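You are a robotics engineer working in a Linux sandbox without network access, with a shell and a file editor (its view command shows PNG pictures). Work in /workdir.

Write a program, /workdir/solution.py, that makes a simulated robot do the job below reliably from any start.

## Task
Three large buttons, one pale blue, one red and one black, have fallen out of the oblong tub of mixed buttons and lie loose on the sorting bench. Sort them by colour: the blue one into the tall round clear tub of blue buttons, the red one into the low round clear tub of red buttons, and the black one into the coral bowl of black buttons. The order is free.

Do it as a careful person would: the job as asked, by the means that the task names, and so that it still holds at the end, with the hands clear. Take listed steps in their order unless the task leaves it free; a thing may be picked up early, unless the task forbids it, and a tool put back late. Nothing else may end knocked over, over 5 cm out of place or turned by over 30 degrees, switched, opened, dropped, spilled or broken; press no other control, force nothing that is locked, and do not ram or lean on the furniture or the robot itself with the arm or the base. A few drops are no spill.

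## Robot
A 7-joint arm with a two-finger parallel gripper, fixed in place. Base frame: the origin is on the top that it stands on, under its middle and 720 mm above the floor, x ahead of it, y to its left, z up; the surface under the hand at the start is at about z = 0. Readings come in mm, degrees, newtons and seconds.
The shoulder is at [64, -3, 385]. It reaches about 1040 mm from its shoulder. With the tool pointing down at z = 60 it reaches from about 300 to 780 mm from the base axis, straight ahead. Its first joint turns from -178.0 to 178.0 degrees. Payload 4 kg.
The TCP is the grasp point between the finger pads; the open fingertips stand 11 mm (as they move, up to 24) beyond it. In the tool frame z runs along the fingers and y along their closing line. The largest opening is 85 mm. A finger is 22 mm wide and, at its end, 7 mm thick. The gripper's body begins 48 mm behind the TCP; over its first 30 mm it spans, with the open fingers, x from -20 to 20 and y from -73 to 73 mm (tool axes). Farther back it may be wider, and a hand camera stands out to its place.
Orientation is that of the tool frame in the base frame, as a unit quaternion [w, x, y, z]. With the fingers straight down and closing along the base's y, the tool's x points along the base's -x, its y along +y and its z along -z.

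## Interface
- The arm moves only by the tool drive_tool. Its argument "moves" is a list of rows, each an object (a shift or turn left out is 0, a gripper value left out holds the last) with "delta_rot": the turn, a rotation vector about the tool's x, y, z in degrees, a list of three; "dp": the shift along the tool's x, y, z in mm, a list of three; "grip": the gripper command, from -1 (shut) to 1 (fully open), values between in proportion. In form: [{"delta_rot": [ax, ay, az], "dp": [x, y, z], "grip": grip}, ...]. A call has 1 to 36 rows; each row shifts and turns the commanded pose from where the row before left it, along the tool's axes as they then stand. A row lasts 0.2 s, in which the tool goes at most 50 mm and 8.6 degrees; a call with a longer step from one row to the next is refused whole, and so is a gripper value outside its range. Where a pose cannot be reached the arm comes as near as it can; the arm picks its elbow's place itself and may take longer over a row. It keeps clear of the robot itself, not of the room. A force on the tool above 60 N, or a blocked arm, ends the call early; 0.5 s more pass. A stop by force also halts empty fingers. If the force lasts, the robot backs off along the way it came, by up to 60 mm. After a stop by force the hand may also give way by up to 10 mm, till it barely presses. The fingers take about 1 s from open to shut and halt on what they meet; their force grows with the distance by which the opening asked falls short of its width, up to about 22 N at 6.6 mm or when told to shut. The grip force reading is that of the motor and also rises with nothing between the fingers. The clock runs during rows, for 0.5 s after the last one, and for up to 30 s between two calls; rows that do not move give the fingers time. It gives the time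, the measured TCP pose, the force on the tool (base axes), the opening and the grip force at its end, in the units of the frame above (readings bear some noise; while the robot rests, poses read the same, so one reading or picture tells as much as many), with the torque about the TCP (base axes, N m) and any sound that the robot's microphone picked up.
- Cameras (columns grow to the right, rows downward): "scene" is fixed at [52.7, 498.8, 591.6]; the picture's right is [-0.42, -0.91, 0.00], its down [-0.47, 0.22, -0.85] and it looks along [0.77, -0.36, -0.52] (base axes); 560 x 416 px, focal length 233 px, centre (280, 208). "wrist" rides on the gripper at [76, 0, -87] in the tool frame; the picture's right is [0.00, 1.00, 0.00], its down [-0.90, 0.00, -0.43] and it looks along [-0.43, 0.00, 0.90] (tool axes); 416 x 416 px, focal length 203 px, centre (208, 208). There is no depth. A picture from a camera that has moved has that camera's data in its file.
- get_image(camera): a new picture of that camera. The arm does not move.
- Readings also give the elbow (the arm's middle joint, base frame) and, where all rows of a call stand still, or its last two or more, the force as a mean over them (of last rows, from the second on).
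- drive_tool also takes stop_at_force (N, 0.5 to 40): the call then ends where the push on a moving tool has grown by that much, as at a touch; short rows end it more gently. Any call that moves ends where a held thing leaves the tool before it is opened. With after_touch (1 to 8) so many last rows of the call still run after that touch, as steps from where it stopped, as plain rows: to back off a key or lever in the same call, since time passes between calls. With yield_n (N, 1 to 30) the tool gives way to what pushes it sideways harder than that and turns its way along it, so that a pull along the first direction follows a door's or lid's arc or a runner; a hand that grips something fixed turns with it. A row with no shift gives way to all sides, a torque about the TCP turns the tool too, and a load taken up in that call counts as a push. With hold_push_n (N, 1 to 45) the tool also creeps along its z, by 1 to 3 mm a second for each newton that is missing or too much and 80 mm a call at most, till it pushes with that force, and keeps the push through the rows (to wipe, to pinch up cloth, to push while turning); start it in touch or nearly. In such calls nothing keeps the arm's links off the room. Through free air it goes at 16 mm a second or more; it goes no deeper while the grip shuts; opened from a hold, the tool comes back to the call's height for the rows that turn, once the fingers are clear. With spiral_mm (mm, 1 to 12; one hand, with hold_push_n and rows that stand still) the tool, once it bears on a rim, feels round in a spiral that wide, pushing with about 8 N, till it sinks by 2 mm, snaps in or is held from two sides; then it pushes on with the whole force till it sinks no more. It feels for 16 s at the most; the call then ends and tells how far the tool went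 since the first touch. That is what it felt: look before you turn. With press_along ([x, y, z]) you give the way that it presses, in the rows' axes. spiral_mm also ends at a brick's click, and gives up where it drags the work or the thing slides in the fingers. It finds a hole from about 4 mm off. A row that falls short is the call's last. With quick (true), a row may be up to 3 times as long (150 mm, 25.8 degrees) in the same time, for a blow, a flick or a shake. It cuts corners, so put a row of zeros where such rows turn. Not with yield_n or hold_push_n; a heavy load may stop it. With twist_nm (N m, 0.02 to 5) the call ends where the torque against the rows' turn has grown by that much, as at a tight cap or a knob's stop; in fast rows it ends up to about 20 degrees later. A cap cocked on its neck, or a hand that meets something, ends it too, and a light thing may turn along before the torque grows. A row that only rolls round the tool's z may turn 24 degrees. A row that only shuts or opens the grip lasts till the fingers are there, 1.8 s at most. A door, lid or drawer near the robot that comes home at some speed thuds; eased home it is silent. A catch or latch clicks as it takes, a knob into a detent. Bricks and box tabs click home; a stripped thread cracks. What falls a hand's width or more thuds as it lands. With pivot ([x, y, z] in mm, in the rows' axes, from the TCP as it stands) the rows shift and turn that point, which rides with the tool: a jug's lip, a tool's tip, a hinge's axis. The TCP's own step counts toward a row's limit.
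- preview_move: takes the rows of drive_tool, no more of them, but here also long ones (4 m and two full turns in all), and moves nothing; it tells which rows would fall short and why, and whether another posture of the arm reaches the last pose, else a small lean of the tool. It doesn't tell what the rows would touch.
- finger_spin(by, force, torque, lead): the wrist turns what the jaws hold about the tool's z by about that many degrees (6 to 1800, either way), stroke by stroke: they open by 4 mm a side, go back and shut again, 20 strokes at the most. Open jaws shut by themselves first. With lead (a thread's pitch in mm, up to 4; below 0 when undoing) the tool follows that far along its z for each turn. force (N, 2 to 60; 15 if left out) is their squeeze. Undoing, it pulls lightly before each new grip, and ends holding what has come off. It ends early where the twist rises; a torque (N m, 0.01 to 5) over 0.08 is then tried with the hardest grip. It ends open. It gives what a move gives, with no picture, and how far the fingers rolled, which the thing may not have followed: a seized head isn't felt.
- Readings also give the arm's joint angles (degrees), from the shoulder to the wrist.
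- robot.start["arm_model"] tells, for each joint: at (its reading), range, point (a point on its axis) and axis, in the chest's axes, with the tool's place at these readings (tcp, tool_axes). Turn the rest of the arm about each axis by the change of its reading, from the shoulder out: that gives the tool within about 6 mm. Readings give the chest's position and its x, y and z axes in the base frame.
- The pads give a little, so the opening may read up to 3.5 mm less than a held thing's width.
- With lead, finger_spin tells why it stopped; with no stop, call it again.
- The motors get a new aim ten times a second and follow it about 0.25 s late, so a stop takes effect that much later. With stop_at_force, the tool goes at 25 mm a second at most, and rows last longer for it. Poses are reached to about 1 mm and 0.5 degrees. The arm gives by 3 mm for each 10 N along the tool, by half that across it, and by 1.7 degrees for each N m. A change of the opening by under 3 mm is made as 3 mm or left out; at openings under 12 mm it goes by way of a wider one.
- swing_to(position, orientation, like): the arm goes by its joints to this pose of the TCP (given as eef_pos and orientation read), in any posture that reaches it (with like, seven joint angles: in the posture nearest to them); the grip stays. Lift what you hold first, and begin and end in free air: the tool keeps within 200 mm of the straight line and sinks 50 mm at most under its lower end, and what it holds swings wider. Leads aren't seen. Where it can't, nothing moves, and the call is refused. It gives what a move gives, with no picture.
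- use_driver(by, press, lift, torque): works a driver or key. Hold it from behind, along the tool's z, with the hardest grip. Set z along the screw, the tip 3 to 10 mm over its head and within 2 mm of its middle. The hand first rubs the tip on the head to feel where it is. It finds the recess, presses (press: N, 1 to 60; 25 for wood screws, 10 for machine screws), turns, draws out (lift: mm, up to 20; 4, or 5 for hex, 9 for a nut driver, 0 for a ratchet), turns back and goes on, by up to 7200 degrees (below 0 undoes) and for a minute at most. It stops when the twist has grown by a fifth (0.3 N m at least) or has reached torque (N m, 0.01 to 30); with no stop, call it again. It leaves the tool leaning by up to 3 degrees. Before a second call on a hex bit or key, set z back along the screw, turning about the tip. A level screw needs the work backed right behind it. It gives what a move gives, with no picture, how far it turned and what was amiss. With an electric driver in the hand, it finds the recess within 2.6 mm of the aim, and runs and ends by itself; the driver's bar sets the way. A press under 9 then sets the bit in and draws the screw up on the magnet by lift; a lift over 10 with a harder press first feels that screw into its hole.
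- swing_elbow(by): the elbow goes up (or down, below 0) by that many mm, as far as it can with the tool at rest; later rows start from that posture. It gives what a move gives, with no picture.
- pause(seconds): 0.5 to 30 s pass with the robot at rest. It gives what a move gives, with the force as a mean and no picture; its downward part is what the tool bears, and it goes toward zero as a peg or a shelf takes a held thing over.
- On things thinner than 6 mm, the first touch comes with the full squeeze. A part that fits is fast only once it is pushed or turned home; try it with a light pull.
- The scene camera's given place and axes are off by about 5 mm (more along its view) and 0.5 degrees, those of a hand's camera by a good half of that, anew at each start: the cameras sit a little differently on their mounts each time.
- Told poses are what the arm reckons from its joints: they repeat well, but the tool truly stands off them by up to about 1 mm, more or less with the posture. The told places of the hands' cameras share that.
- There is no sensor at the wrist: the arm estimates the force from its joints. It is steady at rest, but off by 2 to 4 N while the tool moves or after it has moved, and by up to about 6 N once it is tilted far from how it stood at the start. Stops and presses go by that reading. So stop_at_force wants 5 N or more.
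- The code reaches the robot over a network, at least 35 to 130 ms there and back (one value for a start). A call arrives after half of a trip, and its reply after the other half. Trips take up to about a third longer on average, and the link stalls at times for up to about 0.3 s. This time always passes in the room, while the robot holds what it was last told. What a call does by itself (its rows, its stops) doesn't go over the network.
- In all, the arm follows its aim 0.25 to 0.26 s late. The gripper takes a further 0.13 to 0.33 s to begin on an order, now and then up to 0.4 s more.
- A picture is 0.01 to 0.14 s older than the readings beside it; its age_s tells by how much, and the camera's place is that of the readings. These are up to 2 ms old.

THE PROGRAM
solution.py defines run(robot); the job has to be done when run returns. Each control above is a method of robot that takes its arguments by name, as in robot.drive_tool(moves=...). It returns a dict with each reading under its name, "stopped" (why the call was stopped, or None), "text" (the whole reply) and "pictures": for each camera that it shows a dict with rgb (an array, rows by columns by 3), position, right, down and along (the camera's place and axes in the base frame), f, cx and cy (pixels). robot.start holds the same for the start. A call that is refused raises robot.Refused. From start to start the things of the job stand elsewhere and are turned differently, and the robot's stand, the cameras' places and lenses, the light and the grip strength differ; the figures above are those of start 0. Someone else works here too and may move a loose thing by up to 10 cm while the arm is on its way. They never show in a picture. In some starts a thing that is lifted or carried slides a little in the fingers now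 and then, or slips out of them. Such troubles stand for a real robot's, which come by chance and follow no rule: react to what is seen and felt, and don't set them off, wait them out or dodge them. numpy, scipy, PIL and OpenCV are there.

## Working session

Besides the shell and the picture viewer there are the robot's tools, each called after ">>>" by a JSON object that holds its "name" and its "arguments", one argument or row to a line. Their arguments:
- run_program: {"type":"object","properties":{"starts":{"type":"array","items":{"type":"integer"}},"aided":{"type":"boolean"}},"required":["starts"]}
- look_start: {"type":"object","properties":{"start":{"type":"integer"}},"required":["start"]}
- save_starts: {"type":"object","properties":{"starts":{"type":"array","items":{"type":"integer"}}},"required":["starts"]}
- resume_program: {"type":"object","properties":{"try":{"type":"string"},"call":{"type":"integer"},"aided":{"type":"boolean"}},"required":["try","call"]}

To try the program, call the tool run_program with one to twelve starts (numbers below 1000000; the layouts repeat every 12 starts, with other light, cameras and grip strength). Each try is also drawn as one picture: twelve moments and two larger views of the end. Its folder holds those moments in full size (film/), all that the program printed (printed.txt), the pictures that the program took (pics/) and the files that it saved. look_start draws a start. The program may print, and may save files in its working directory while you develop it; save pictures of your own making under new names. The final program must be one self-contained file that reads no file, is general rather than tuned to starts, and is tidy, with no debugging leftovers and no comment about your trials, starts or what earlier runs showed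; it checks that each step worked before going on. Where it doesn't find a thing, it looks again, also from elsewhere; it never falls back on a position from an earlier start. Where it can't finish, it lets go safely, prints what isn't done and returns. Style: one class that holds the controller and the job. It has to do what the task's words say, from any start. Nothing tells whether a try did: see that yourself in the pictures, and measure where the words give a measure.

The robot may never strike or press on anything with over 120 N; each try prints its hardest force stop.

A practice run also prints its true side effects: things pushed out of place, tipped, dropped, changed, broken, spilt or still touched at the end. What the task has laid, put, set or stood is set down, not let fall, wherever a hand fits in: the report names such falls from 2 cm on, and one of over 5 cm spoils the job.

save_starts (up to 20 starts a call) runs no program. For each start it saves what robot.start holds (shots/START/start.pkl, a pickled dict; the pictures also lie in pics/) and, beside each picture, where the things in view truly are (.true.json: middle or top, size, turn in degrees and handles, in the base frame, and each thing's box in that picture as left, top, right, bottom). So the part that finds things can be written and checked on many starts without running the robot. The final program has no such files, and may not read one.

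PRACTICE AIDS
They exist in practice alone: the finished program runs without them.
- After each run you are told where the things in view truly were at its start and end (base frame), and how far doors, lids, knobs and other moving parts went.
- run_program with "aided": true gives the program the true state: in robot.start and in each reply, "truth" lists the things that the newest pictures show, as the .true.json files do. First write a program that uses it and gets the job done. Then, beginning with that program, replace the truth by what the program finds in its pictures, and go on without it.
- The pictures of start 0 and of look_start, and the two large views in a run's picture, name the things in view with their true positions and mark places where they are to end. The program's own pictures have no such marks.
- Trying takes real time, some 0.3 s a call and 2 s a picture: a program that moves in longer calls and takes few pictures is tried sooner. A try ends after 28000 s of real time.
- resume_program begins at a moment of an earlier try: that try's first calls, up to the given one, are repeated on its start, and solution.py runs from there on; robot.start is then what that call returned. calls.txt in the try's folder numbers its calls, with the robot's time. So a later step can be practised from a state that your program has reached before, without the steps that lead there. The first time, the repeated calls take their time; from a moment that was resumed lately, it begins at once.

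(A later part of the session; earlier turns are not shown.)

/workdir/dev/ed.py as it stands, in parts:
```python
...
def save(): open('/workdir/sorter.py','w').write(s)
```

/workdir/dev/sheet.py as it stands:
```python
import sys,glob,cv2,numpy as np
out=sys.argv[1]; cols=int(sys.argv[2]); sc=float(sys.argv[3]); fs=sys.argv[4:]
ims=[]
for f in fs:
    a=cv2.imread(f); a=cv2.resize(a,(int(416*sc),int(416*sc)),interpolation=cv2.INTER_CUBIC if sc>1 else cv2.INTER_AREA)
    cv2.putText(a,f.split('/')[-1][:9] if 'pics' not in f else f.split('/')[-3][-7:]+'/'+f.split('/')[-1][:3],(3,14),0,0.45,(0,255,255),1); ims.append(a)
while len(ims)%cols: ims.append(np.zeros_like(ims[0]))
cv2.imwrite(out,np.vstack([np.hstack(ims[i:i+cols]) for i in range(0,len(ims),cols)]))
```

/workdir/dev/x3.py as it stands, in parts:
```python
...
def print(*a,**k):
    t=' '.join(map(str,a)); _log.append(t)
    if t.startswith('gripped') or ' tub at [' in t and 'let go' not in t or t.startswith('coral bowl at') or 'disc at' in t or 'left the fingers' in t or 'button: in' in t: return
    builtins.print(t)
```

>>> {"name": "run_program", "arguments": {
  "starts": [100,101,102,103,104,105]
}}

```text
start 100: the program ran to its end; ended at 189 s after 89 calls; force stops 0; side effects: none; picture: runs/028_start100/film.png
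truly, at the start (base frame, mm): extra large blue button middle [498.0, 386.0, 2.0], turned 149.0 degrees; tall clear tub middle [607.0, 28.0, 53.0], turned -135.0 degrees; extra large red button middle [351.0, 190.0, 2.0], turned -146.0 degrees; low clear tub middle [510.0, -90.0, 30.0], turned -135.0 degrees; extra large black button middle [414.0, 232.0, 2.0], turned 130.0 degrees; coral bowl middle [391.0, -194.0, 43.0], turned -135.0 degrees; peach lid middle [580.0, 238.0, 12.0], turned -135.0 degrees; yellow paper scrap middle [542.0, 126.0, 4.0], its own corners [[538.0, 135.0, 4.0], [534.0, 120.0, 4.0], [546.0, 117.0, 4.0], [550.0, 132.0, 4.0]], 100% lying open; oblong clear tub middle [382.0, 30.0, 34.0], turned -137.0 degrees
truly, at the end (base frame, mm): extra large blue button middle [605.0, 29.0, 14.0], turned 108.0 degrees; tall clear tub middle [607.0, 28.0, 53.0], turned -135.0 degrees; extra large red button middle [507.0, -86.0, 14.0], turned 161.0 degrees; low clear tub middle [510.0, -90.0, 30.0], turned -135.0 degrees; extra large black button middle [391.0, -191.0, 31.0], turned -178.0 degrees; coral bowl middle [391.0, -194.0, 43.0], turned -135.0 degrees; cut-out letter middle [504.0, -299.0, 6.0], its own corners [[515.0, -280.0, 7.0], [486.0, -286.0, 4.0], [492.0, -318.0, 4.0], [521.0, -312.0, 7.0]], 100% lying open; small clear bag middle [554.0, -193.0, 7.0]; letter backing sheet middle [439.0, -328.0, 5.0], its own corners [[494.0, -289.0, 5.0], [372.0, -318.0, 4.0], [383.0, -366.0, 4.0], [505.0, -338.0, 5.0]], 100% lying open; black roll tail middle [668.0, -275.0, 40.0], its own corners [[661.0, -254.0, 50.0], [693.0, -263.0, 6.0], [691.0, -252.0, 28.0], [651.0, -258.0, 73.0]], 19% lying open; white sticker roll middle [624.0, -288.0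, 17.0], turned -135.0 degrees; torn-off sticker strip middle [617.0, -347.0, 18.0], its own corners [[611.0, -337.0, 4.0], [696.0, -315.0, 4.0], [696.0, -315.0, 31.0], [611.0, -337.0, 31.0]], 15% lying open; lilac paper scrap middle [580.0, -141.0, 4.0], its own corners [[584.0, -132.0, 4.0], [570.0, -140.0, 4.0], [576.0, -150.0, 4.0], [590.0, -142.0, 4.0]], 100% lying open; pale grey paper scrap middle [623.0, -173.0, 4.0], its own corners [[619.0, -165.0, 4.0], [615.0, -179.0, 4.0], [627.0, -182.0, 4.0], [631.0, -168.0, 4.0]], 100% lying open; black sticker roll middle [674.0, -263.0, 17.0], turned -135.0 degrees; sticker backing scrap middle [568.0, -409.0, 5.0], its own corners [[569.0, -385.0, 4.0], [545.0, -417.0, 4.0], [567.0, -433.0, 4.0], [591.0, -401.0, 4.0]], 100% lying open
truly, parts that move: spiral notebook cover turns from 0 (shut) to 178 (open) degrees: -0 at the start, -0 to -0 on the way, -0 at the end
tall tub at [601.  27.]
low tub at [506. -89.]
oblong tub at [372.  29.]
coral bowl at [ 382. -192.]
blue disc at [497 387   4], quality 1.00
gripped on ground at 0.0, opening 19.6
let go in the tall tub at [606.1  30.3  40.2]
red disc at [351 191   4], quality 0.99
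gripped on ground at 0.1, opening 19.6
let go in the low tub at [510.  -89.2  41.7]
black disc at [413 233   4], quality 0.89
gripped on ground at -0.2, opening 19.6
let go in the coral bowl at [ 390.5 -193.2   51.6]
blue button: in the tall tub
red button: in the low tub
black button: in the coral bowl

start 101: the program ran to its end; ended at 287 s after 137 calls; force stops 0; side effects: none; picture: runs/028_start101/film.png
truly, at the start (base frame, mm): extra large blue button middle [476.0, 424.0, 2.0], turned 91.0 degrees; tall clear tub middle [677.0, 28.0, 53.0], turned -135.0 degrees; extra large red button middle [370.0, 279.0, 2.0], turned -4.0 degrees; low clear tub middle [581.0, -90.0, 30.0], turned -135.0 degrees; extra large black button middle [515.0, 290.0, 2.0], turned -138.0 degrees; coral bowl middle [462.0, -194.0, 43.0], turned -135.0 degrees; oblong clear tub middle [453.0, 30.0, 34.0], turned -137.0 degrees
truly, at the end (base frame, mm): extra large blue button middle [670.0, 26.0, 12.0], turned 49.0 degrees; tall clear tub middle [677.0, 28.0, 53.0], turned -135.0 degrees; extra large red button middle [584.0, -87.0, 13.0], turned -68.0 degrees; low clear tub middle [581.0, -90.0, 30.0], turned -135.0 degrees; extra large black button middle [463.0, -192.0, 31.0], turned -75.0 degrees; coral bowl middle [462.0, -194.0, 43.0], turned -135.0 degrees; cut-out letter middle [574.0, -299.0, 6.0], its own corners [[586.0, -280.0, 7.0], [557.0, -286.0, 4.0], [563.0, -318.0, 4.0], [592.0, -312.0, 7.0]], 100% lying open; letter backing sheet middle [509.0, -328.0, 5.0], its own corners [[564.0, -289.0, 5.0], [443.0, -318.0, 4.0], [454.0, -366.0, 4.0], [576.0, -338.0, 5.0]], 100% lying open; small clear bag middle [625.0, -193.0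, 7.0]; lilac paper scrap middle [650.0, -141.0, 4.0], its own corners [[654.0, -132.0, 4.0], [640.0, -140.0, 4.0], [646.0, -150.0, 4.0], [660.0, -142.0, 4.0]], 100% lying open; white sticker roll middle [694.0, -288.0, 17.0], turned -135.0 degrees; black roll tail middle [739.0, -275.0, 40.0], its own corners [[731.0, -254.0, 50.0], [764.0, -263.0, 6.0], [761.0, -252.0, 28.0], [721.0, -258.0, 73.0]], 19% lying open; pale grey paper scrap middle [694.0, -173.0, 4.0], its own corners [[690.0, -165.0, 4.0], [686.0, -179.0, 4.0], [698.0, -182.0, 4.0], [701.0, -168.0, 4.0]], 100% lying open; torn-off sticker strip middle [688.0, -347.0, 18.0], its own corners [[681.0, -337.0, 4.0], [767.0, -315.0, 4.0], [767.0, -315.0, 31.0], [681.0, -337.0, 31.0]], 15% lying open; oblong clear tub middle [453.0, 30.0, 34.0], turned -137.0 degrees; cut-out transfer middle [292.0, -165.0, 5.0], its own corners [[290.0, -129.0, 4.0], [256.0, -164.0, 6.0], [306.0, -188.0, 4.0], [314.0, -179.0, 4.0]], 100% lying open
truly, parts that move: spiral notebook cover turns from 0 (shut) to 178 (open) degrees: -0 at the start, -0 to -0 on the way, -0 at the end
tall tub at [676.  30.]
low tub at [580. -89.]
oblong tub at [453.  35.]
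coral bowl at [ 460. -192.]
blue disc at [476 424   4], quality 0.96
gripped on ground at 0.1, opening 19.1
the blue button left the fingers at [617. 152.  93.]; looking for it
blue disc at [636 169   8], quality 0.79
gripped on ground at 4.3, opening 20.0
let go in the tall tub at [677.3  28.8  39.9]
red disc at [370 280   4], quality 0.92
gripped on ground at 0.1, opening 19.1
the red button left the fingers at [326. 161.  60.]; looking for it
red disc at [335 182   4], quality 0.91
gripped on ground at 0.2, opening 19.6
let go in the low tub at [581.1 -89.9  41.5]
black disc at [514 291   3], quality 0.88
gripped on ground at 0.2, opening 19.6
the black button left the fingers at [ 362. -156.  119.]; looking for it
black disc at [ 341 -137    7], quality 0.85
gripped on ground at 4.2, opening 20.0
let go in the coral bowl at [ 460.5 -192.7   54.9]
blue button: in the tall tub
red button: in the low tub
black button: in the coral bowl

start 102: the program ran to its end; ended at 189 s after 89 calls; force stops 0; side effects: none; picture: runs/028_start102/film.png
truly, at the start (base frame, mm): tall clear tub middle [501.0, 59.0, 45.0], turned 0.0 degrees; extra large red button middle [541.0, -365.0, -6.0], turned 29.0 degrees; low clear tub middle [654.0, 75.0, 22.0], turned 0.0 degrees; extra large black button middle [445.0, -193.0, -2.0], turned -27.0 degrees; coral bowl middle [811.0, 64.0, 35.0], turned 0.0 degrees; swatch book middle [328.0, 209.0, 6.0], turned 24.0 degrees; light blue swatch middle [317.0, 204.0, 12.0], its own corners [[305.0, 137.0, 12.0], [375.0, 168.0, 14.0], [329.0, 271.0, 13.0], [259.0, 240.0, 12.0]], 100% lying open; khaki swatch middle [316.0, 204.0, 10.0], its own corners [[304.0, 136.0, 10.0], [375.0, 168.0, 11.0], [329.0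, 271.0, 11.0], [258.0, 240.0, 10.0]], 100% lying open; spiral notebook cover middle [511.0, 274.0, 3.0], turned to -0.0 degrees (shut 0.0, open 178.0); green paper scrap middle [442.0, 274.0, -3.0], its own corners [[430.0, 270.0, -4.0], [448.0, 263.0, -4.0], [454.0, 278.0, -4.0], [435.0, 285.0, -4.0]], 100% lying open; spiral notebook middle [511.0, 274.0, -1.0], turned 0.0 degrees; brown roll tail middle [589.0, 314.0, 32.0], its own corners [[611.0, 340.0, -2.0], [605.0, 296.0, 42.0], [599.0, 288.0, 65.0], [621.0, 338.0, 21.0]], 20% lying open; size chart middle [314.0, 120.0, -4.0], its own corners [[205.0, -26.0, -4.0], [415.0, -31.0, -4.0], [423.0, 266.0, -4.0], [213.0, 271.0, -4.0]], 100% lying open; black ink brochure middle [334.0, 51.0, -3.0], its own corners [[248.0, -67.0, -4.0], [444.0, -45.0, -4.0], [420.0, 169.0, -3.0], [224.0, 147.0, -3.0]], 100% lying open; yellow paper strip middle [325.0, 22.0, -1.0], its own corners [[304.0, 30.0, -2.0], [344.0, 9.0, -1.0], [347.0, 13.0, -1.0], [306.0, 35.0, -3.0]], 100% lying open; red marker middle [489.0, 358.0, 3.0], turned -90.0 degrees
truly, at the end (base frame, mm): extra large blue button middle [508.0, 55.0, 4.0], turned 159.0 degrees; tall clear tub middle [501.0, 59.0, 45.0], turned 0.0 degrees; extra large red button middle [649.0, 71.0, 6.0], turned 64.0 degrees; low clear tub middle [654.0, 74.0, 22.0], turned 0.0 degrees; extra large black button middle [819.0, 64.0, 23.0], turned 70.0 degrees; coral bowl middle [810.0, 64.0, 35.0], turned 0.0 degrees; oblong clear tub middle [659.0, -101.0, 26.0], turned -2.0 degrees; lilac paper scrap middle [640.0, 159.0, -4.0], its own corners [[631.0, 156.0, -4.0], [646.0, 152.0, -4.0], [649.0, 163.0, -4.0], [634.0, 167.0, -4.0]], 100% lying open; pale grey paper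 scrap middle [632.0, 213.0, -4.0], its own corners [[629.0, 205.0, -4.0], [641.0, 212.0, -4.0], [635.0, 222.0, -4.0], [623.0, 215.0, -4.0]], 100% lying open; small clear bag middle [695.0, 178.0, -1.0]; peach lid middle [372.0, -108.0, 4.0], turned 0.0 degrees; black ink brochure middle [334.0, 51.0, -3.0], its own corners [[248.0, -67.0, -4.0], [444.0, -45.0, -4.0], [420.0, 169.0, -3.0], [224.0, 147.0, -3.0]], 100% lying open; yellow paper strip middle [325.0, 22.0, -1.0], its own corners [[304.0, 30.0, -2.0], [344.0, 9.0, -1.0], [347.0, 13.0, -1.0], [306.0, 35.0, -3.0]], 100% lying open; spiral notebook cover middle [511.0, 274.0, 3.0], turned to -0.0 degrees (shut 0.0, open 178.0); brown roll tail middle [589.0, 314.0, 32.0], its own corners [[611.0, 340.0, -2.0], [605.0, 296.0, 42.0], [599.0, 288.0, 65.0], [621.0, 338.0, 21.0]], 20% lying open; lemon paper scrap middle [593.0, 265.0, -4.0], its own corners [[589.0, 255.0, -4.0], [599.0, 257.0, -4.0], [596.0, 275.0, -4.0], [586.0, 273.0, -4.0]], 100% lying open
truly, parts that move: spiral notebook cover turns from 0 (shut) to 178 (open) degrees: -0 at the start, -0 to -0 on the way, -0 at the end
low tub at [653.  80.]
coral bowl at [800.  61.]
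oblong tub at [ 654. -103.]
tall tub at [497.  63.]
blue disc at [ 327 -332    4], quality 0.95
gripped on ground at -7.9, opening 20.0
let go in the tall tub at [502.3  58.6  31.9]
red disc at [ 541 -365   -5], quality 0.93
gripped on ground at -7.8, opening 20.0
let go in the low tub at [652.9  75.   33.9]
black disc at [ 445 -193   -1], quality 0.92
gripped on ground at -3.9, opening 20.0
let go in the coral bowl at [807.6  63.7  44.9]
blue button: in the tall tub
red button: in the low tub
black button: in the coral bowl

start 103: the program ran to its end; ended at 188 s after 90 calls; force stops 0; side effects: none; picture: runs/028_start103/film.png
truly, at the start (base frame, mm): extra large blue button middle [546.0, 375.0, 2.0], turned 148.0 degrees; tall clear tub middle [642.0, 64.0, 53.0], turned -135.0 degrees; extra large red button middle [327.0, 346.0, 2.0], turned -119.0 degrees; low clear tub middle [545.0, -55.0, 30.0], turned -135.0 degrees; extra large black button middle [466.0, 274.0, 2.0], turned 101.0 degrees; coral bowl middle [427.0, -159.0, 43.0], turned -135.0 degrees; oblong clear tub middle [417.0, 65.0, 34.0], turned -137.0 degrees; small clear bag middle [589.0, -158.0, 7.0]
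truly, at the end (base frame, mm): extra large blue button middle [642.0, 63.0, 14.0], turned 113.0 degrees; tall clear tub middle [642.0, 64.0, 53.0], turned -135.0 degrees; extra large red button middle [546.0, -48.0, 14.0], turned 64.0 degrees; low clear tub middle [545.0, -55.0, 30.0], turned -135.0 degrees; coral bowl middle [427.0, -159.0, 43.0], turned -135.0 degrees; cut-out letter middle [539.0, -264.0, 6.0], its own corners [[550.0, -245.0, 7.0], [521.0, -251.0, 4.0], [527.0, -282.0, 4.0], [557.0, -276.0, 7.0]], 100% lying open; small clear bag middle [589.0, -158.0, 7.0]; letter backing sheet middle [474.0, -293.0, 5.0], its own corners [[529.0, -254.0, 5.0], [407.0, -282.0, 4.0], [419.0, -331.0, 4.0], [540.0, -303.0, 5.0]], 100% lying open; black roll tail middle [704.0, -239.0, 40.0], its own corners [[696.0, -219.0, 50.0], [729.0, -227.0, 6.0], [726.0, -217.0, 28.0], [686.0, -223.0, 73.0]], 19% lying open; white sticker roll middle [659.0, -253.0, 17.0], turned -135.0 degrees; lilac paper scrap middle [615.0, -105.0, 4.0], its own corners [[619.0, -96.0, 4.0], [605.0, -104.0, 4.0], [611.0, -115.0, 4.0], [625.0, -107.0, 4.0]], 100% lying open; torn-off sticker strip middle [652.0, -311.0, 18.0], its own corners [[646.0, -302.0, 4.0], [732.0, -279.0, 4.0], [732.0, -279.0, 31.0], [646.0, -302.0, 31.0]], 15% lying open; pale grey paper scrap middle [658.0, -138.0, 4.0], its own corners [[654.0, -130.0, 4.0], [651.0, -143.0, 4.0], [662.0, -146.0, 4.0], [666.0, -133.0, 4.0]], 100% lying open; black sticker roll middle [709.0, -227.0, 17.0], turned -135.0 degrees; brown roll tail middle [760.0, -179.0, 40.0], its own corners [[763.0, -213.0, 6.0], [736.0, -177.0, 50.0], [734.0, -167.0, 73.0], [754.0, -218.0, 29.0]], 20% lying open; sticker backing scrap middle [603.0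, -374.0, 5.0], its own corners [[604.0, -350.0, 4.0], [580.0, -382.0, 4.0], [602.0, -398.0, 4.0], [626.0, -366.0, 4.0]], 100% lying open
truly, parts that move: spiral notebook cover turns from 0 (shut) to 178 (open) degrees: -0 at the start, -0 to -0 on the way, -0 at the end; small catalogue cover turns from 0 (shut) to 178 (open) degrees: -0 at the start, -0 to -0 on the way, -0 at the end
tall tub at [643.  66.]
low tub at [548. -56.]
coral bowl at [ 424. -158.]
oblong tub at [417.  69.]
blue disc at [545 375   4], quality 0.93
gripped on ground at -0.1, opening 19.5
let go in the tall tub at [641.9  64.6  39. ]
red disc at [327 346   2], quality 0.92
gripped on ground at 0.0, opening 19.5
let go in the low tub at [545.1 -54.4  41.5]
black disc at [465 275   2], quality 0.93
gripped on ground at 0.0, opening 19.9
let go in the coral bowl at [ 425.3 -156.6   52.5]
blue button: in the tall tub
red button: in the low tub
black button: in the coral bowl

start 104: the program ran to its end; ended at 256 s after 127 calls; force stops 0; side effects: none; picture: runs/028_start104/film.png
truly, at the start (base frame, mm): extra large blue button middle [541.0, 429.0, 2.0], turned 15.0 degrees; tall clear tub middle [677.0, 28.0, 53.0], turned -135.0 degrees; extra large red button middle [390.0, 274.0, 2.0], turned 118.0 degrees; low clear tub middle [581.0, -90.0, 30.0], turned -135.0 degrees; extra large black button middle [494.0, 228.0, 2.0], turned -97.0 degrees; coral bowl middle [462.0, -194.0, 43.0], turned -135.0 degrees; oblong clear tub middle [453.0, 30.0, 34.0], turned -137.0 degrees; peach lid middle [650.0, 238.0, 12.0], turned -135.0 degrees
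truly, at the end (base frame, mm): extra large blue button middle [678.0, 28.0, 14.0], turned -15.0 degrees; tall clear tub middle [677.0, 28.0, 53.0], turned -135.0 degrees; extra large red button middle [583.0, -85.0, 14.0], turned 50.0 degrees; low clear tub middle [581.0, -90.0, 30.0], turned -135.0 degrees; extra large black button middle [464.0, -195.0, 31.0], turned -59.0 degrees; coral bowl middle [462.0, -194.0, 43.0], turned -135.0 degrees; cut-out letter middle [574.0, -299.0, 6.0], its own corners [[586.0, -280.0, 7.0], [557.0, -286.0, 4.0], [563.0, -318.0, 4.0], [592.0, -312.0, 7.0]], 100% lying open; letter backing sheet middle [509.0, -328.0, 5.0], its own corners [[564.0, -289.0, 5.0], [443.0, -318.0, 4.0], [454.0, -366.0, 4.0], [576.0, -338.0, 5.0]], 100% lying open; small clear bag middle [625.0, -193.0, 7.0]; lilac paper scrap middle [650.0, -141.0, 4.0], its own corners [[654.0, -132.0, 4.0], [640.0, -140.0, 4.0], [646.0, -150.0, 4.0], [660.0, -142.0, 4.0]], 100% lying open; white sticker roll middle [694.0, -288.0, 17.0], turned -135.0 degrees; black roll tail middle [739.0, -275.0, 40.0], its own corners [[731.0, -254.0, 50.0], [764.0, -263.0, 6.0], [761.0, -252.0, 28.0], [721.0, -258.0, 73.0]], 19% lying open; pale grey paper scrap middle [694.0, -173.0, 4.0], its own corners [[690.0, -165.0, 4.0], [686.0, -179.0, 4.0], [698.0, -182.0, 4.0], [701.0, -168.0, 4.0]], 100% lying open; torn-off sticker strip middle [688.0, -347.0, 18.0], its own corners [[681.0, -337.0, 4.0], [767.0, -315.0, 4.0], [767.0, -315.0, 31.0], [681.0, -337.0, 31.0]], 15% lying open; oblong clear tub middle [453.0, 30.0, 34.0], turned -137.0 degrees; cut-out transfer middle [292.0, -165.0, 5.0], its own corners [[290.0, -129.0, 4.0], [256.0, -164.0, 6.0], [306.0, -188.0, 4.0],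 [314.0, -179.0, 4.0]], 100% lying open
truly, parts that move: spiral notebook cover turns from 0 (shut) to 178 (open) degrees: -0 at the start, -0 to -0 on the way, -0 at the end; small catalogue cover turns from 0 (shut) to 178 (open) degrees: -0 at the start, -0 to -0 on the way, -0 at the end; large catalogue cover turns from 0 (shut) to 178 (open) degrees: -0 at the start, -0 to -0 on the way, -0 at the end
tall tub at [677.  27.]
low tub at [583. -91.]
oblong tub at [453.  33.]
coral bowl at [ 458. -195.]
blue disc at [541 428   4], quality 0.93
gripped on ground at -0.2, opening 20.1
let go in the tall tub at [677.7  27.6  39.1]
red disc at [390 274   4], quality 0.92
gripped on ground at -0.1, opening 19.5
let go in the low tub at [581.6 -90.5  41.9]
black disc at [493 227   4], quality 0.97
gripped on ground at -0.1, opening 19.1
the black button left the fingers at [ 366. -152.  119.]; looking for it
black disc at [  90 -457   12], quality 0.92
gripped on ground at 9.3, opening 19.5
let go in the coral bowl at [ 461.8 -194.4   53. ]
blue button: in the tall tub
red button: in the low tub
black button: in the coral bowl

start 105: the program ran to its end; ended at 312 s after 153 calls; force stops 0; side effects: none; picture: runs/028_start105/film.png
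truly, at the start (base frame, mm): extra large blue button middle [531.0, 431.0, 2.0], turned -151.0 degrees; tall clear tub middle [677.0, 99.0, 53.0], turned -135.0 degrees; extra large red button middle [356.0, 383.0, 2.0], turned -79.0 degrees; low clear tub middle [581.0, -20.0, 30.0], turned -135.0 degrees; extra large black button middle [502.0, 305.0, 2.0], turned -78.0 degrees; coral bowl middle [462.0, -123.0, 43.0], turned -135.0 degrees; oblong clear tub middle [453.0, 100.0, 34.0], turned -137.0 degrees
truly, at the end (base frame, mm): extra large blue button middle [677.0, 99.0, 14.0], turned 173.0 degrees; tall clear tub middle [677.0, 99.0, 53.0], turned -135.0 degrees; extra large red button middle [582.0, -13.0, 14.0], turned 88.0 degrees; low clear tub middle [581.0, -20.0, 30.0], turned -135.0 degrees; extra large black button middle [450.0, -110.0, 33.0], turned 125.0 degrees; coral bowl middle [462.0, -123.0, 43.0], turned -135.0 degrees; small clear bag middle [625.0, -122.0, 7.0]; cut-out letter middle [580.0, -232.0, 6.0], its own corners [[592.0, -213.0, 7.0], [563.0, -219.0, 4.0], [569.0, -251.0, 4.0], [598.0, -245.0, 7.0]], 100% lying open; letter backing sheet middle [515.0, -261.0, 5.0], its own corners [[570.0, -222.0, 4.0], [449.0, -251.0, 4.0], [460.0, -300.0, 4.0], [582.0, -271.0, 5.0]], 100% lying open; lilac paper scrap middle [650.0, -70.0, 4.0], its own corners [[654.0, -61.0, 4.0], [640.0, -69.0, 4.0], [646.0, -79.0, 4.0], [660.0, -71.0, 4.0]], 100% lying open; black roll tail middle [739.0, -204.0, 40.0], its own corners [[731.0, -184.0, 50.0], [764.0, -192.0, 6.0], [761.0, -182.0, 28.0], [721.0, -187.0, 73.0]], 19% lying open; white sticker roll middle [694.0, -218.0, 17.0], turned -135.0 degrees; pale grey paper scrap middle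 [694.0, -103.0, 4.0], its own corners [[690.0, -94.0, 4.0], [686.0, -108.0, 4.0], [698.0, -111.0, 4.0], [701.0, -97.0, 4.0]], 100% lying open; torn-off sticker strip middle [688.0, -276.0, 18.0], its own corners [[681.0, -267.0, 4.0], [767.0, -244.0, 4.0], [767.0, -244.0, 31.0], [681.0, -267.0, 31.0]], 15% lying open; black sticker roll middle [744.0, -192.0, 17.0], turned -135.0 degrees; brown roll tail middle [796.0, -143.0, 40.0], its own corners [[798.0, -178.0, 6.0], [771.0, -141.0, 50.0], [770.0, -132.0, 73.0], [790.0, -183.0, 29.0]], 20% lying open
truly, parts that move: spiral notebook cover turns from 0 (shut) to 178 (open) degrees: -0 at the start, -0 to -0 on the way, -0 at the end
tall tub at [671. 101.]
low tub at [579. -20.]
coral bowl at [ 456. -118.]
oblong tub at [439. 108.]
blue disc at [531 431   4], quality 1.00
gripped on ground at 0.3, opening 19.0
let go in the tall tub at [677.   99.5  39.4]
red disc at [357 383   6], quality 0.92
gripped on ground at 0.5, opening 19.7
the red button left the fingers at [296. 196.  60.]; looking for it
red disc at [303 213   7], quality 0.96
gripped on ground at 0.6, opening 19.7
the red button left the fingers at [299. -32.  61.]; looking for it
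red disc at [308  -8  10], quality 0.91
gripped on ground at 4.5, opening 19.7
the red button left the fingers at [ 431. -282.   60.]; looking for it
red disc at [ 402 -268    9], quality 0.94
gripped on ground at 4.5, opening 19.7
the red button left the fingers at [ 583. -253.   61.]; looking for it
red disc at [ 570 -273   10], quality 0.82
gripped on ground at 5.5, opening 19.0
let go in the low tub at [580.4 -18.   41.3]
black disc at [501 306   5], quality 0.92
gripped on ground at 0.0, opening 20.1
let go in the coral bowl at [ 459.6 -123.4   53. ]
blue button: in the tall tub
red button: in the low tub
black button: in the coral bowl
```

```bash
cd /workdir && tail -3 runs/028_start103/calls.txt && cat > solution.py <<'EOF'
import numpy as np
def run(robot):
    for k in range(3):
        for cam in ('wrist','scene'):
            r=robot.get_image(camera=cam)
            print(cam,[(t['name'],t['centre']) for t in r.get('truth',[]) if 'button' in t['name']])
        robot.drive_tool(moves=[{'dp':[-25,0,40]}]*2)
EOF
```

```text
88 185.1 s drive_tool
89 187.7 s swing_to
90 187.7 s get_image
```

View /workdir/runs/028_start103/film.png

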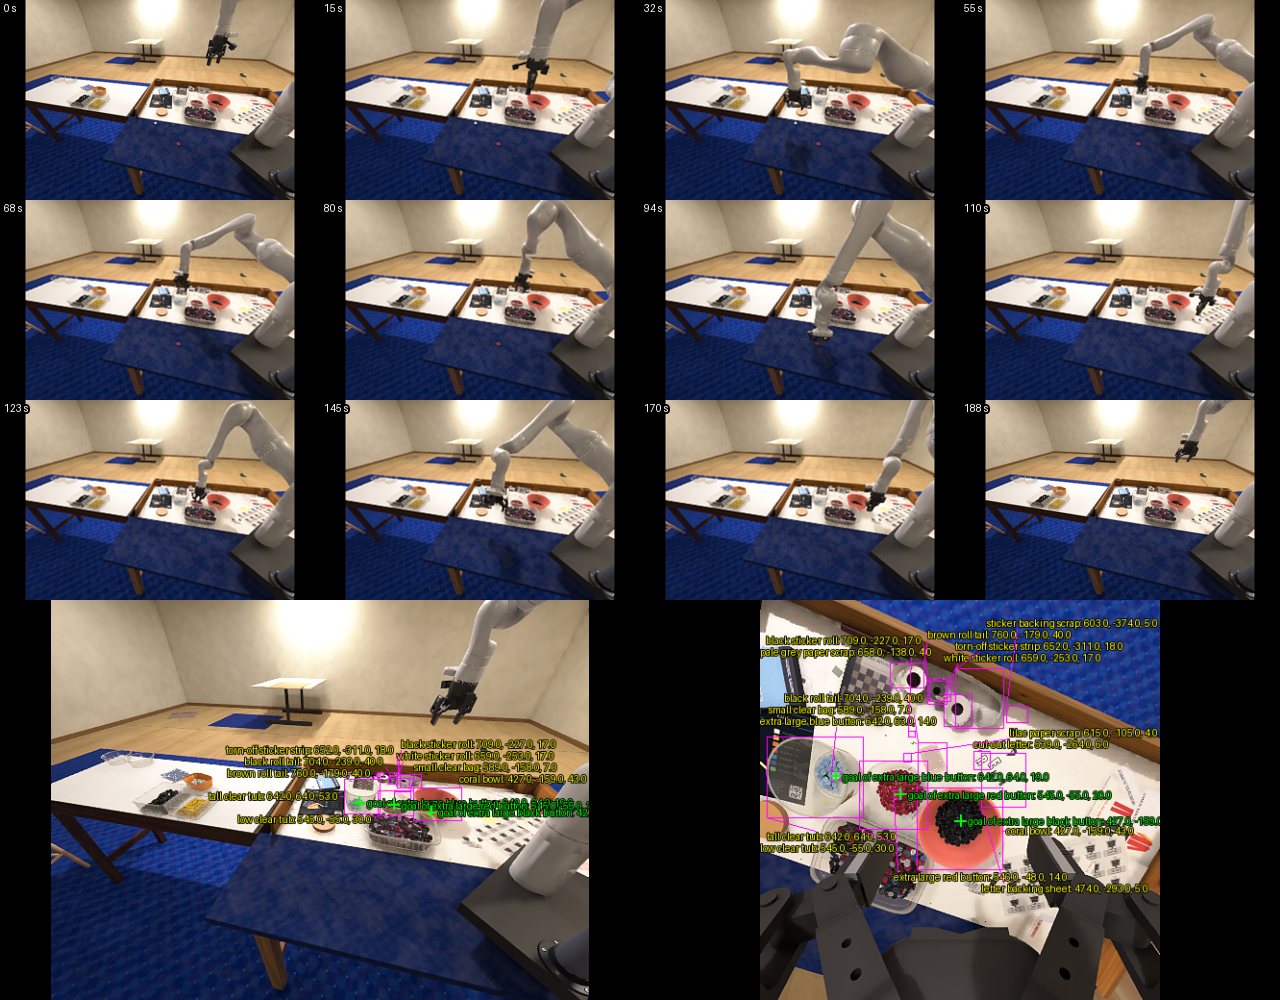

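>>> {"name": "resume_program", "arguments": {
  "try": "028_start103",
  "call": 90,
  "aided": true
}}

```text
start 103: the program ran to its end; ended at 191 s after 9 calls; force stops 0; side effects: none; picture: runs/029_start103/film.png
truly, at the start (base frame, mm): extra large blue button middle [546.0, 375.0, 2.0], turned 148.0 degrees; tall clear tub middle [642.0, 64.0, 53.0], turned -135.0 degrees; extra large red button middle [327.0, 346.0, 2.0], turned -119.0 degrees; low clear tub middle [545.0, -55.0, 30.0], turned -135.0 degrees; extra large black button middle [466.0, 274.0, 2.0], turned 101.0 degrees; coral bowl middle [427.0, -159.0, 43.0], turned -135.0 degrees; oblong clear tub middle [417.0, 65.0, 34.0], turned -137.0 degrees; small clear bag middle [589.0, -158.0, 7.0]
truly, at the end (base frame, mm): tall clear tub middle [642.0, 64.0, 53.0], turned -135.0 degrees; extra large red button middle [546.0, -48.0, 14.0], turned 64.0 degrees; low clear tub middle [545.0, -55.0, 30.0], turned -135.0 degrees; coral bowl middle [427.0, -159.0, 43.0], turned -135.0 degrees; letter backing sheet middle [474.0, -293.0, 5.0], its own corners [[529.0, -254.0, 5.0], [407.0, -282.0, 4.0], [419.0, -331.0, 4.0], [540.0, -303.0, 5.0]], 100% lying open; cut-out letter middle [539.0, -264.0, 6.0], its own corners [[550.0, -245.0, 7.0], [521.0, -251.0, 4.0], [527.0, -282.0, 4.0], [557.0, -276.0, 7.0]], 100% lying open; small clear bag middle [589.0, -158.0, 7.0]; cut-out transfer middle [257.0, -130.0, 5.0], its own corners [[255.0, -94.0, 4.0], [220.0, -129.0, 6.0], [270.0, -152.0, 4.0], [279.0, -143.0, 4.0]], 100% lying open; lilac paper scrap middle [615.0, -105.0, 4.0], its own corners [[619.0, -96.0, 4.0], [605.0, -104.0, 4.0], [611.0, -115.0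, 4.0], [625.0, -107.0, 4.0]], 100% lying open; pointed transfer offcut middle [230.0, -175.0, 4.0], its own corners [[227.0, -157.0, 4.0], [227.0, -157.0, 4.0], [229.0, -191.0, 4.0], [246.0, -178.0, 4.0]], 100% lying open; oblong transfer offcut middle [228.0, -126.0, 5.0], its own corners [[236.0, -97.0, 4.0], [200.0, -135.0, 4.0], [221.0, -154.0, 4.0], [256.0, -116.0, 4.0]], 100% lying open; oblong clear tub middle [417.0, 65.0, 34.0], turned -137.0 degrees; yellow note middle [272.0, -326.0, 6.0], its own corners [[256.0, -290.0, 5.0], [236.0, -342.0, 8.0], [288.0, -362.0, 9.0], [308.0, -309.0, 7.0]], 100% lying open; white sticker roll middle [659.0, -253.0, 17.0], turned -135.0 degrees; torn-off sticker strip middle [652.0, -311.0, 18.0], its own corners [[646.0, -302.0, 4.0], [732.0, -279.0, 4.0], [732.0, -279.0, 31.0], [646.0, -302.0, 31.0]], 15% lying open; black roll tail middle [704.0, -239.0, 40.0], its own corners [[696.0, -219.0, 50.0], [729.0, -227.0, 6.0], [726.0, -217.0, 28.0], [686.0, -223.0, 73.0]], 19% lying open
truly, parts that move: spiral notebook cover turns from 0 (shut) to 178 (open) degrees: -0 at the start, -0 to -0 on the way, -0 at the end
wrist [('extra large blue button', [642.0, 63.0, 14.0]), ('extra large red button', [546.0, -48.0, 14.0])]
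scene [('extra large blue button', [642.0, 63.0, 14.0]), ('extra large red button', [546.0, -48.0, 14.0])]
wrist [('extra large blue button', [642.0, 63.0, 14.0]), ('extra large red button', [546.0, -48.0, 14.0])]
scene [('extra large blue button', [642.0, 63.0, 14.0]), ('extra large red button', [546.0, -48.0, 14.0])]
wrist [('extra large red button', [546.0, -48.0, 14.0])]
scene [('extra large red button', [546.0, -48.0, 14.0])]
```

```bash
cd /workdir && tail -14 runs/028_start103/calls.txt && ls runs/029_start103/pics && cat > solution.py <<'EOF'
import numpy as np
def run(robot):
    def show():
        r=robot.get_image(camera='wrist')
        print(r['eef_pos'],r['opening'],[(t['name'],t['centre'],t.get('tilt')) for t in r.get('truth',[]) if 'black button' in t['name']])
    show()
    robot.drive_tool(moves=[{'grip':2*29/85-1}]); show()
    for dz in (3,7,15,25,40):
        robot.drive_tool(moves=[{'dp':[0,0,-dz]}]); show()
EOF
python3 dev/sheet.py dev/s.png 3 1 runs/029_start103/pics/*wrist.png
```

```text
77 158.3 s drive_tool
78 160.4 s drive_tool
79 170.1 s drive_tool
80 171.9 s drive_tool
81 171.9 s get_image
82 172.7 s drive_tool
83 175.4 s drive_tool
84 177.6 s drive_tool
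85 178.7 s drive_tool
86 181.2 s drive_tool
87 183.0 s drive_tool
88 185.1 s drive_tool
89 187.7 s swing_to
90 187.7 s get_image
114_wrist.json
114_wrist.png
115_wrist.json
115_wrist.png
116_scene.json
116_scene.png
118_wrist.json
118_wrist.png
119_scene.json
119_scene.png
121_wrist.json
121_wrist.png
122_scene.json
122_scene.png
```

View /workdir/dev/s.png

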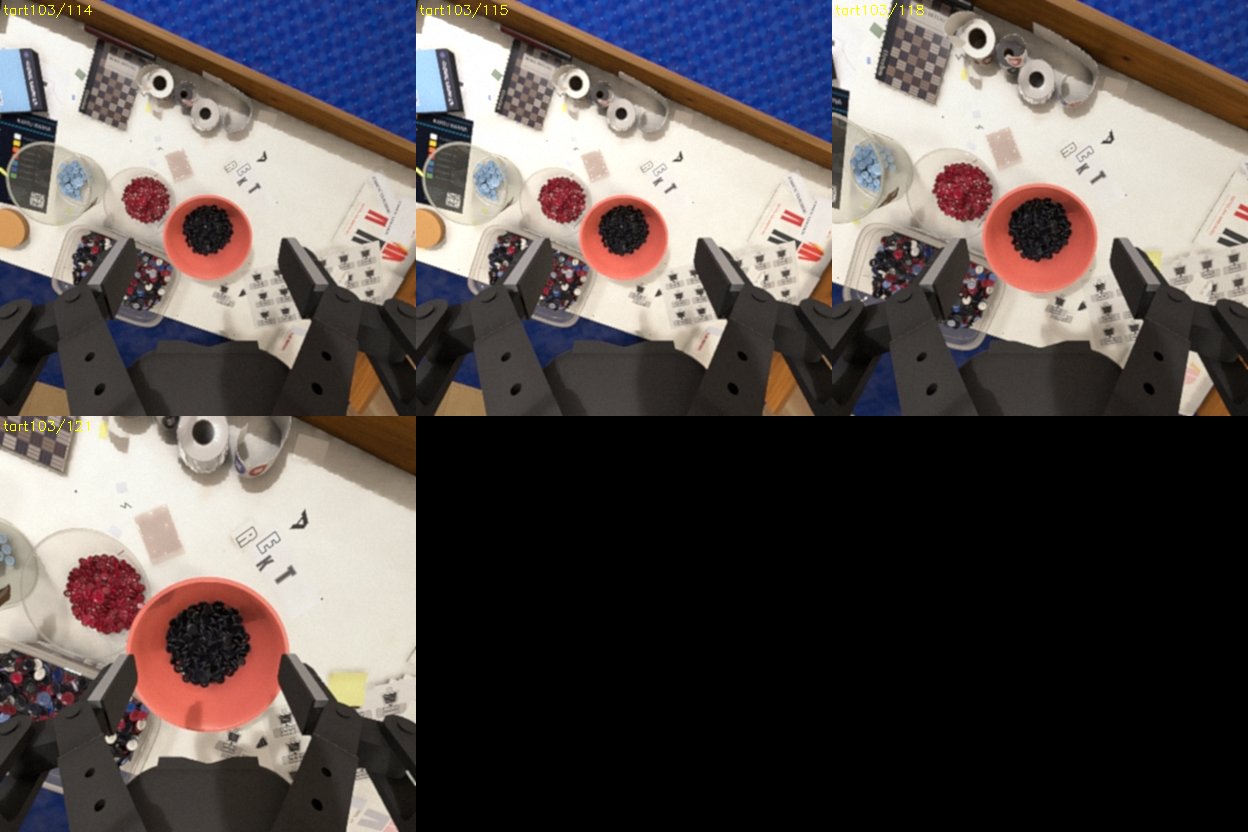

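>>> {"name": "resume_program", "arguments": {
  "try": "028_start103",
  "call": 84,
  "aided": true
}}

```text
start 103: the program crashed; ended at 178 s after 1 calls; force stops 0; side effects: mix black is still touched; picture: runs/030_start103/film.png
truly, at the start (base frame, mm): extra large blue button middle [546.0, 375.0, 2.0], turned 148.0 degrees; tall clear tub middle [642.0, 64.0, 53.0], turned -135.0 degrees; extra large red button middle [327.0, 346.0, 2.0], turned -119.0 degrees; low clear tub middle [545.0, -55.0, 30.0], turned -135.0 degrees; extra large black button middle [466.0, 274.0, 2.0], turned 101.0 degrees; coral bowl middle [427.0, -159.0, 43.0], turned -135.0 degrees; oblong clear tub middle [417.0, 65.0, 34.0], turned -137.0 degrees; small clear bag middle [589.0, -158.0, 7.0]
truly, at the end (base frame, mm): tall clear tub middle [642.0, 64.0, 53.0], turned -135.0 degrees; low clear tub middle [545.0, -55.0, 30.0], turned -135.0 degrees; extra large black button middle [423.0, -154.0, 30.0], turned -93.0 degrees; coral bowl middle [427.0, -159.0, 43.0], turned -135.0 degrees; letter backing sheet middle [474.0, -293.0, 5.0], its own corners [[529.0, -254.0, 5.0], [407.0, -282.0, 4.0], [419.0, -331.0, 4.0], [540.0, -303.0, 5.0]], 100% lying open; small clear bag middle [589.0, -158.0, 7.0]; cut-out transfer middle [257.0, -130.0, 5.0], its own corners [[255.0, -94.0, 4.0], [220.0, -129.0, 6.0], [270.0, -152.0, 4.0], [279.0, -143.0, 4.0]], 100% lying open; oblong transfer offcut middle [228.0, -126.0, 5.0], its own corners [[236.0, -97.0, 4.0], [200.0, -135.0, 4.0], [221.0, -154.0, 4.0], [256.0, -116.0, 4.0]], 100% lying open; oblong clear tub middle [417.0, 65.0, 34.0], turned -137.0 degrees; yellow note middle [272.0,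 -326.0, 6.0], its own corners [[256.0, -290.0, 5.0], [236.0, -342.0, 8.0], [288.0, -362.0, 9.0], [308.0, -309.0, 7.0]], 100% lying open; white sticker roll middle [659.0, -253.0, 17.0], turned -135.0 degrees; torn-off sticker strip middle [652.0, -311.0, 18.0], its own corners [[646.0, -302.0, 4.0], [732.0, -279.0, 4.0], [732.0, -279.0, 31.0], [646.0, -302.0, 31.0]], 15% lying open; black roll tail middle [704.0, -239.0, 40.0], its own corners [[696.0, -219.0, 50.0], [729.0, -227.0, 6.0], [726.0, -217.0, 28.0], [686.0, -223.0, 73.0]], 19% lying open; black sticker roll middle [709.0, -227.0, 17.0], turned -135.0 degrees; transfer sheet middle [177.0, -345.0, 8.0], its own corners [[119.0, -163.0, 4.0], [65.0, -500.0, 10.0], [235.0, -527.0, 7.0], [289.0, -191.0, 4.0]], 100% lying open; brown sticker roll middle [745.0, -192.0, 18.0], turned -115.0 degrees
truly, parts that move: spiral notebook cover turns from 0 (shut) to 178 (open) degrees: -0 at the start, -0 to -0 on the way, -0 at the end
Traceback (most recent call last):
  File "solution.py", line 6, in run
    show()
    ~~~~^^
  File "solution.py", line 5, in show
    print(r['eef_pos'],r['opening'],[(t['name'],t['centre'],t.get('tilt')) for t in r.get('truth',[]) if 'black button' in t['name']])
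          ~^^^^^^^^^^^
KeyError: 'eef_pos'
```

```bash
cd /workdir && sed -i "s/r\['eef_pos'\],r\['opening'\],//" solution.py && cat solution.py | head -6
```

```text
import numpy as np
def run(robot):
    def show():
        r=robot.get_image(camera='wrist')
        print([(t['name'],t['centre'],t.get('tilt')) for t in r.get('truth',[]) if 'black button' in t['name']])
    show()
```

>>> {"name": "resume_program", "arguments": {
  "try": "028_start103",
  "call": 84,
  "aided": true
}}

```text
start 103: the program ran to its end; ended at 184 s after 13 calls; force stops 0; side effects: none; picture: runs/031_start103/film.png
truly, at the start (base frame, mm): extra large blue button middle [546.0, 375.0, 2.0], turned 148.0 degrees; tall clear tub middle [642.0, 64.0, 53.0], turned -135.0 degrees; extra large red button middle [327.0, 346.0, 2.0], turned -119.0 degrees; low clear tub middle [545.0, -55.0, 30.0], turned -135.0 degrees; extra large black button middle [466.0, 274.0, 2.0], turned 101.0 degrees; coral bowl middle [427.0, -159.0, 43.0], turned -135.0 degrees; oblong clear tub middle [417.0, 65.0, 34.0], turned -137.0 degrees; small clear bag middle [589.0, -158.0, 7.0]
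truly, at the end (base frame, mm): tall clear tub middle [642.0, 64.0, 53.0], turned -135.0 degrees; extra large red button middle [546.0, -47.0, 14.0], turned 63.0 degrees; low clear tub middle [545.0, -55.0, 30.0], turned -135.0 degrees; coral bowl middle [427.0, -159.0, 43.0], turned -135.0 degrees; letter backing sheet middle [474.0, -293.0, 5.0], its own corners [[529.0, -254.0, 5.0], [407.0, -282.0, 4.0], [419.0, -331.0, 4.0], [540.0, -303.0, 5.0]], 100% lying open; cut-out letter middle [539.0, -264.0, 6.0], its own corners [[550.0, -245.0, 7.0], [521.0, -251.0, 4.0], [527.0, -282.0, 4.0], [557.0, -276.0, 7.0]], 100% lying open; small clear bag middle [589.0, -158.0, 7.0]; cut-out transfer middle [257.0, -130.0, 5.0], its own corners [[255.0, -94.0, 4.0], [220.0, -129.0, 6.0], [270.0, -152.0, 4.0], [279.0, -143.0, 4.0]], 100% lying open; pointed transfer offcut middle [230.0, -175.0, 4.0], its own corners [[227.0, -157.0, 4.0], [227.0, -157.0, 4.0], [229.0, -191.0, 4.0], [246.0, -178.0, 4.0]], 100% lying open; lilac paper scrap middle [615.0, -105.0, 4.0], its own corners [[619.0, -96.0, 4.0], [605.0, -104.0, 4.0], [611.0, -115.0, 4.0], [625.0, -107.0, 4.0]], 100% lying open; oblong transfer offcut middle [228.0, -126.0, 5.0], its own corners [[236.0, -97.0, 4.0], [200.0, -135.0, 4.0], [221.0, -154.0, 4.0], [256.0, -116.0, 4.0]], 100% lying open; oblong clear tub middle [417.0, 65.0, 34.0], turned -137.0 degrees; yellow note middle [272.0, -326.0, 6.0], its own corners [[256.0, -290.0, 5.0], [236.0, -342.0, 8.0], [288.0, -362.0, 9.0], [308.0, -309.0, 7.0]], 100% lying open; pale grey paper scrap middle [658.0, -138.0, 4.0], its own corners [[654.0, -130.0, 4.0], [651.0, -143.0, 4.0], [662.0, -146.0, 4.0], [666.0, -133.0, 4.0]], 100% lying open; white sticker roll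 middle [659.0, -253.0, 17.0], turned -135.0 degrees; torn-off sticker strip middle [652.0, -311.0, 18.0], its own corners [[646.0, -302.0, 4.0], [732.0, -279.0, 4.0], [732.0, -279.0, 31.0], [646.0, -302.0, 31.0]], 15% lying open
[('extra large black button', [423.0, -154.0, 30.0], 0)]
[]
[]
[]
[]
[]
[]
```

```bash
cd /workdir && ls runs/031_start103/pics/*.png && python3 - <<'EOF'
from PIL import Image
import glob
f=sorted(glob.glob('runs/031_start103/pics/*wrist.png'))[-7:-1]
S=Image.new('RGB',(1260,840))
for i,x in enumerate(f):
    im=Image.open(x).convert('RGB').crop((138,170,278,310)).resize((420,420),Image.LANCZOS).point(lambda v:int(255*(v/255)**0.55))
    S.paste(im,(420*(i%3),420*(i//3)))
S.save('dev/s.png')
EOF
```

```text
runs/031_start103/pics/109_wrist.png
runs/031_start103/pics/111_wrist.png
runs/031_start103/pics/113_wrist.png
runs/031_start103/pics/115_wrist.png
runs/031_start103/pics/117_wrist.png
runs/031_start103/pics/119_wrist.png
runs/031_start103/pics/121_wrist.png
```

View /workdir/dev/s.png

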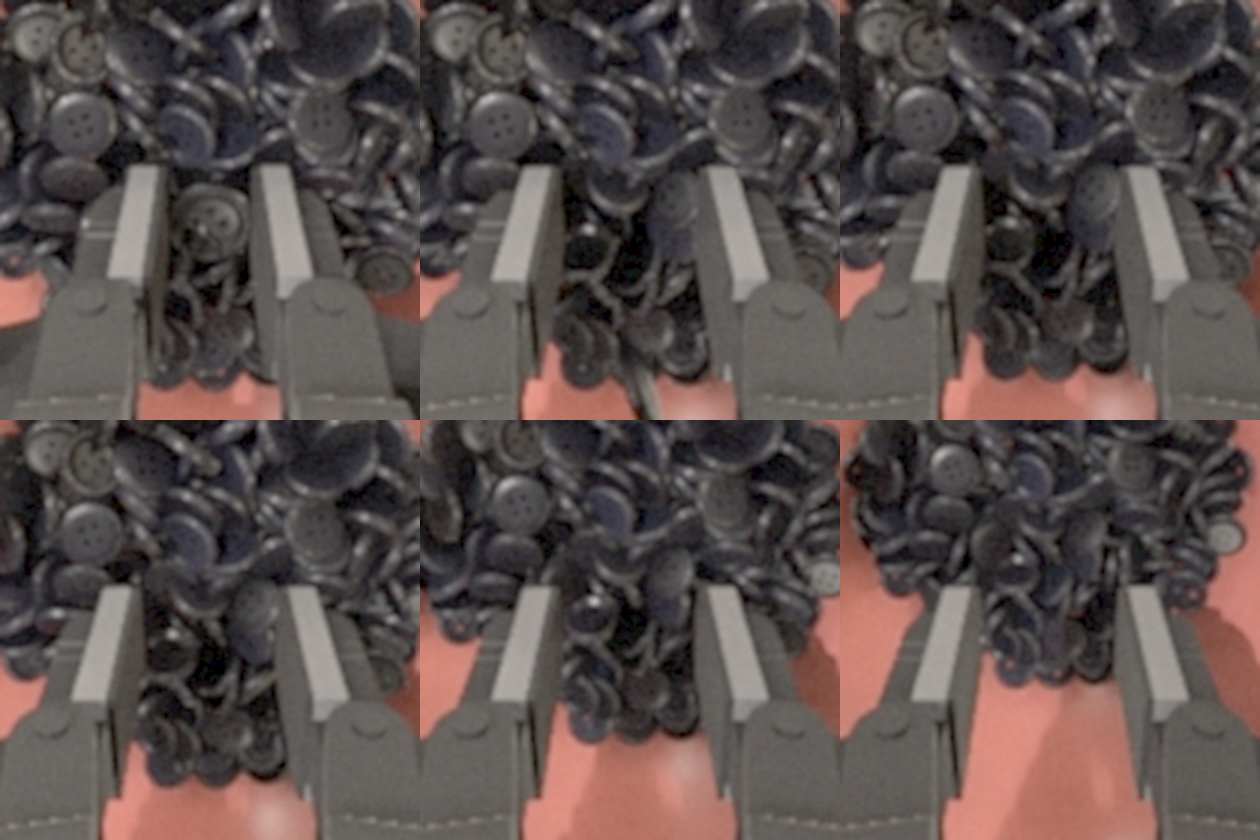

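```bash
cd /workdir && python3 - <<'EOF'
from PIL import Image
import glob
f=sorted(glob.glob('runs/031_start103/pics/*wrist.png'))
f=[f[0],f[1],f[2],f[-1]]
S=Image.new('RGB',(1248,1248))
for i,x in enumerate(f):
    im=Image.open(x).convert('RGB').crop((78,140,338,400)).resize((624,624),Image.LANCZOS).point(lambda v:int(255*(v/255)**0.6))
    S.paste(im,(624*(i%2),624*(i//2)))
S.save('dev/s.png')
EOF
```

```text
(no output)
```

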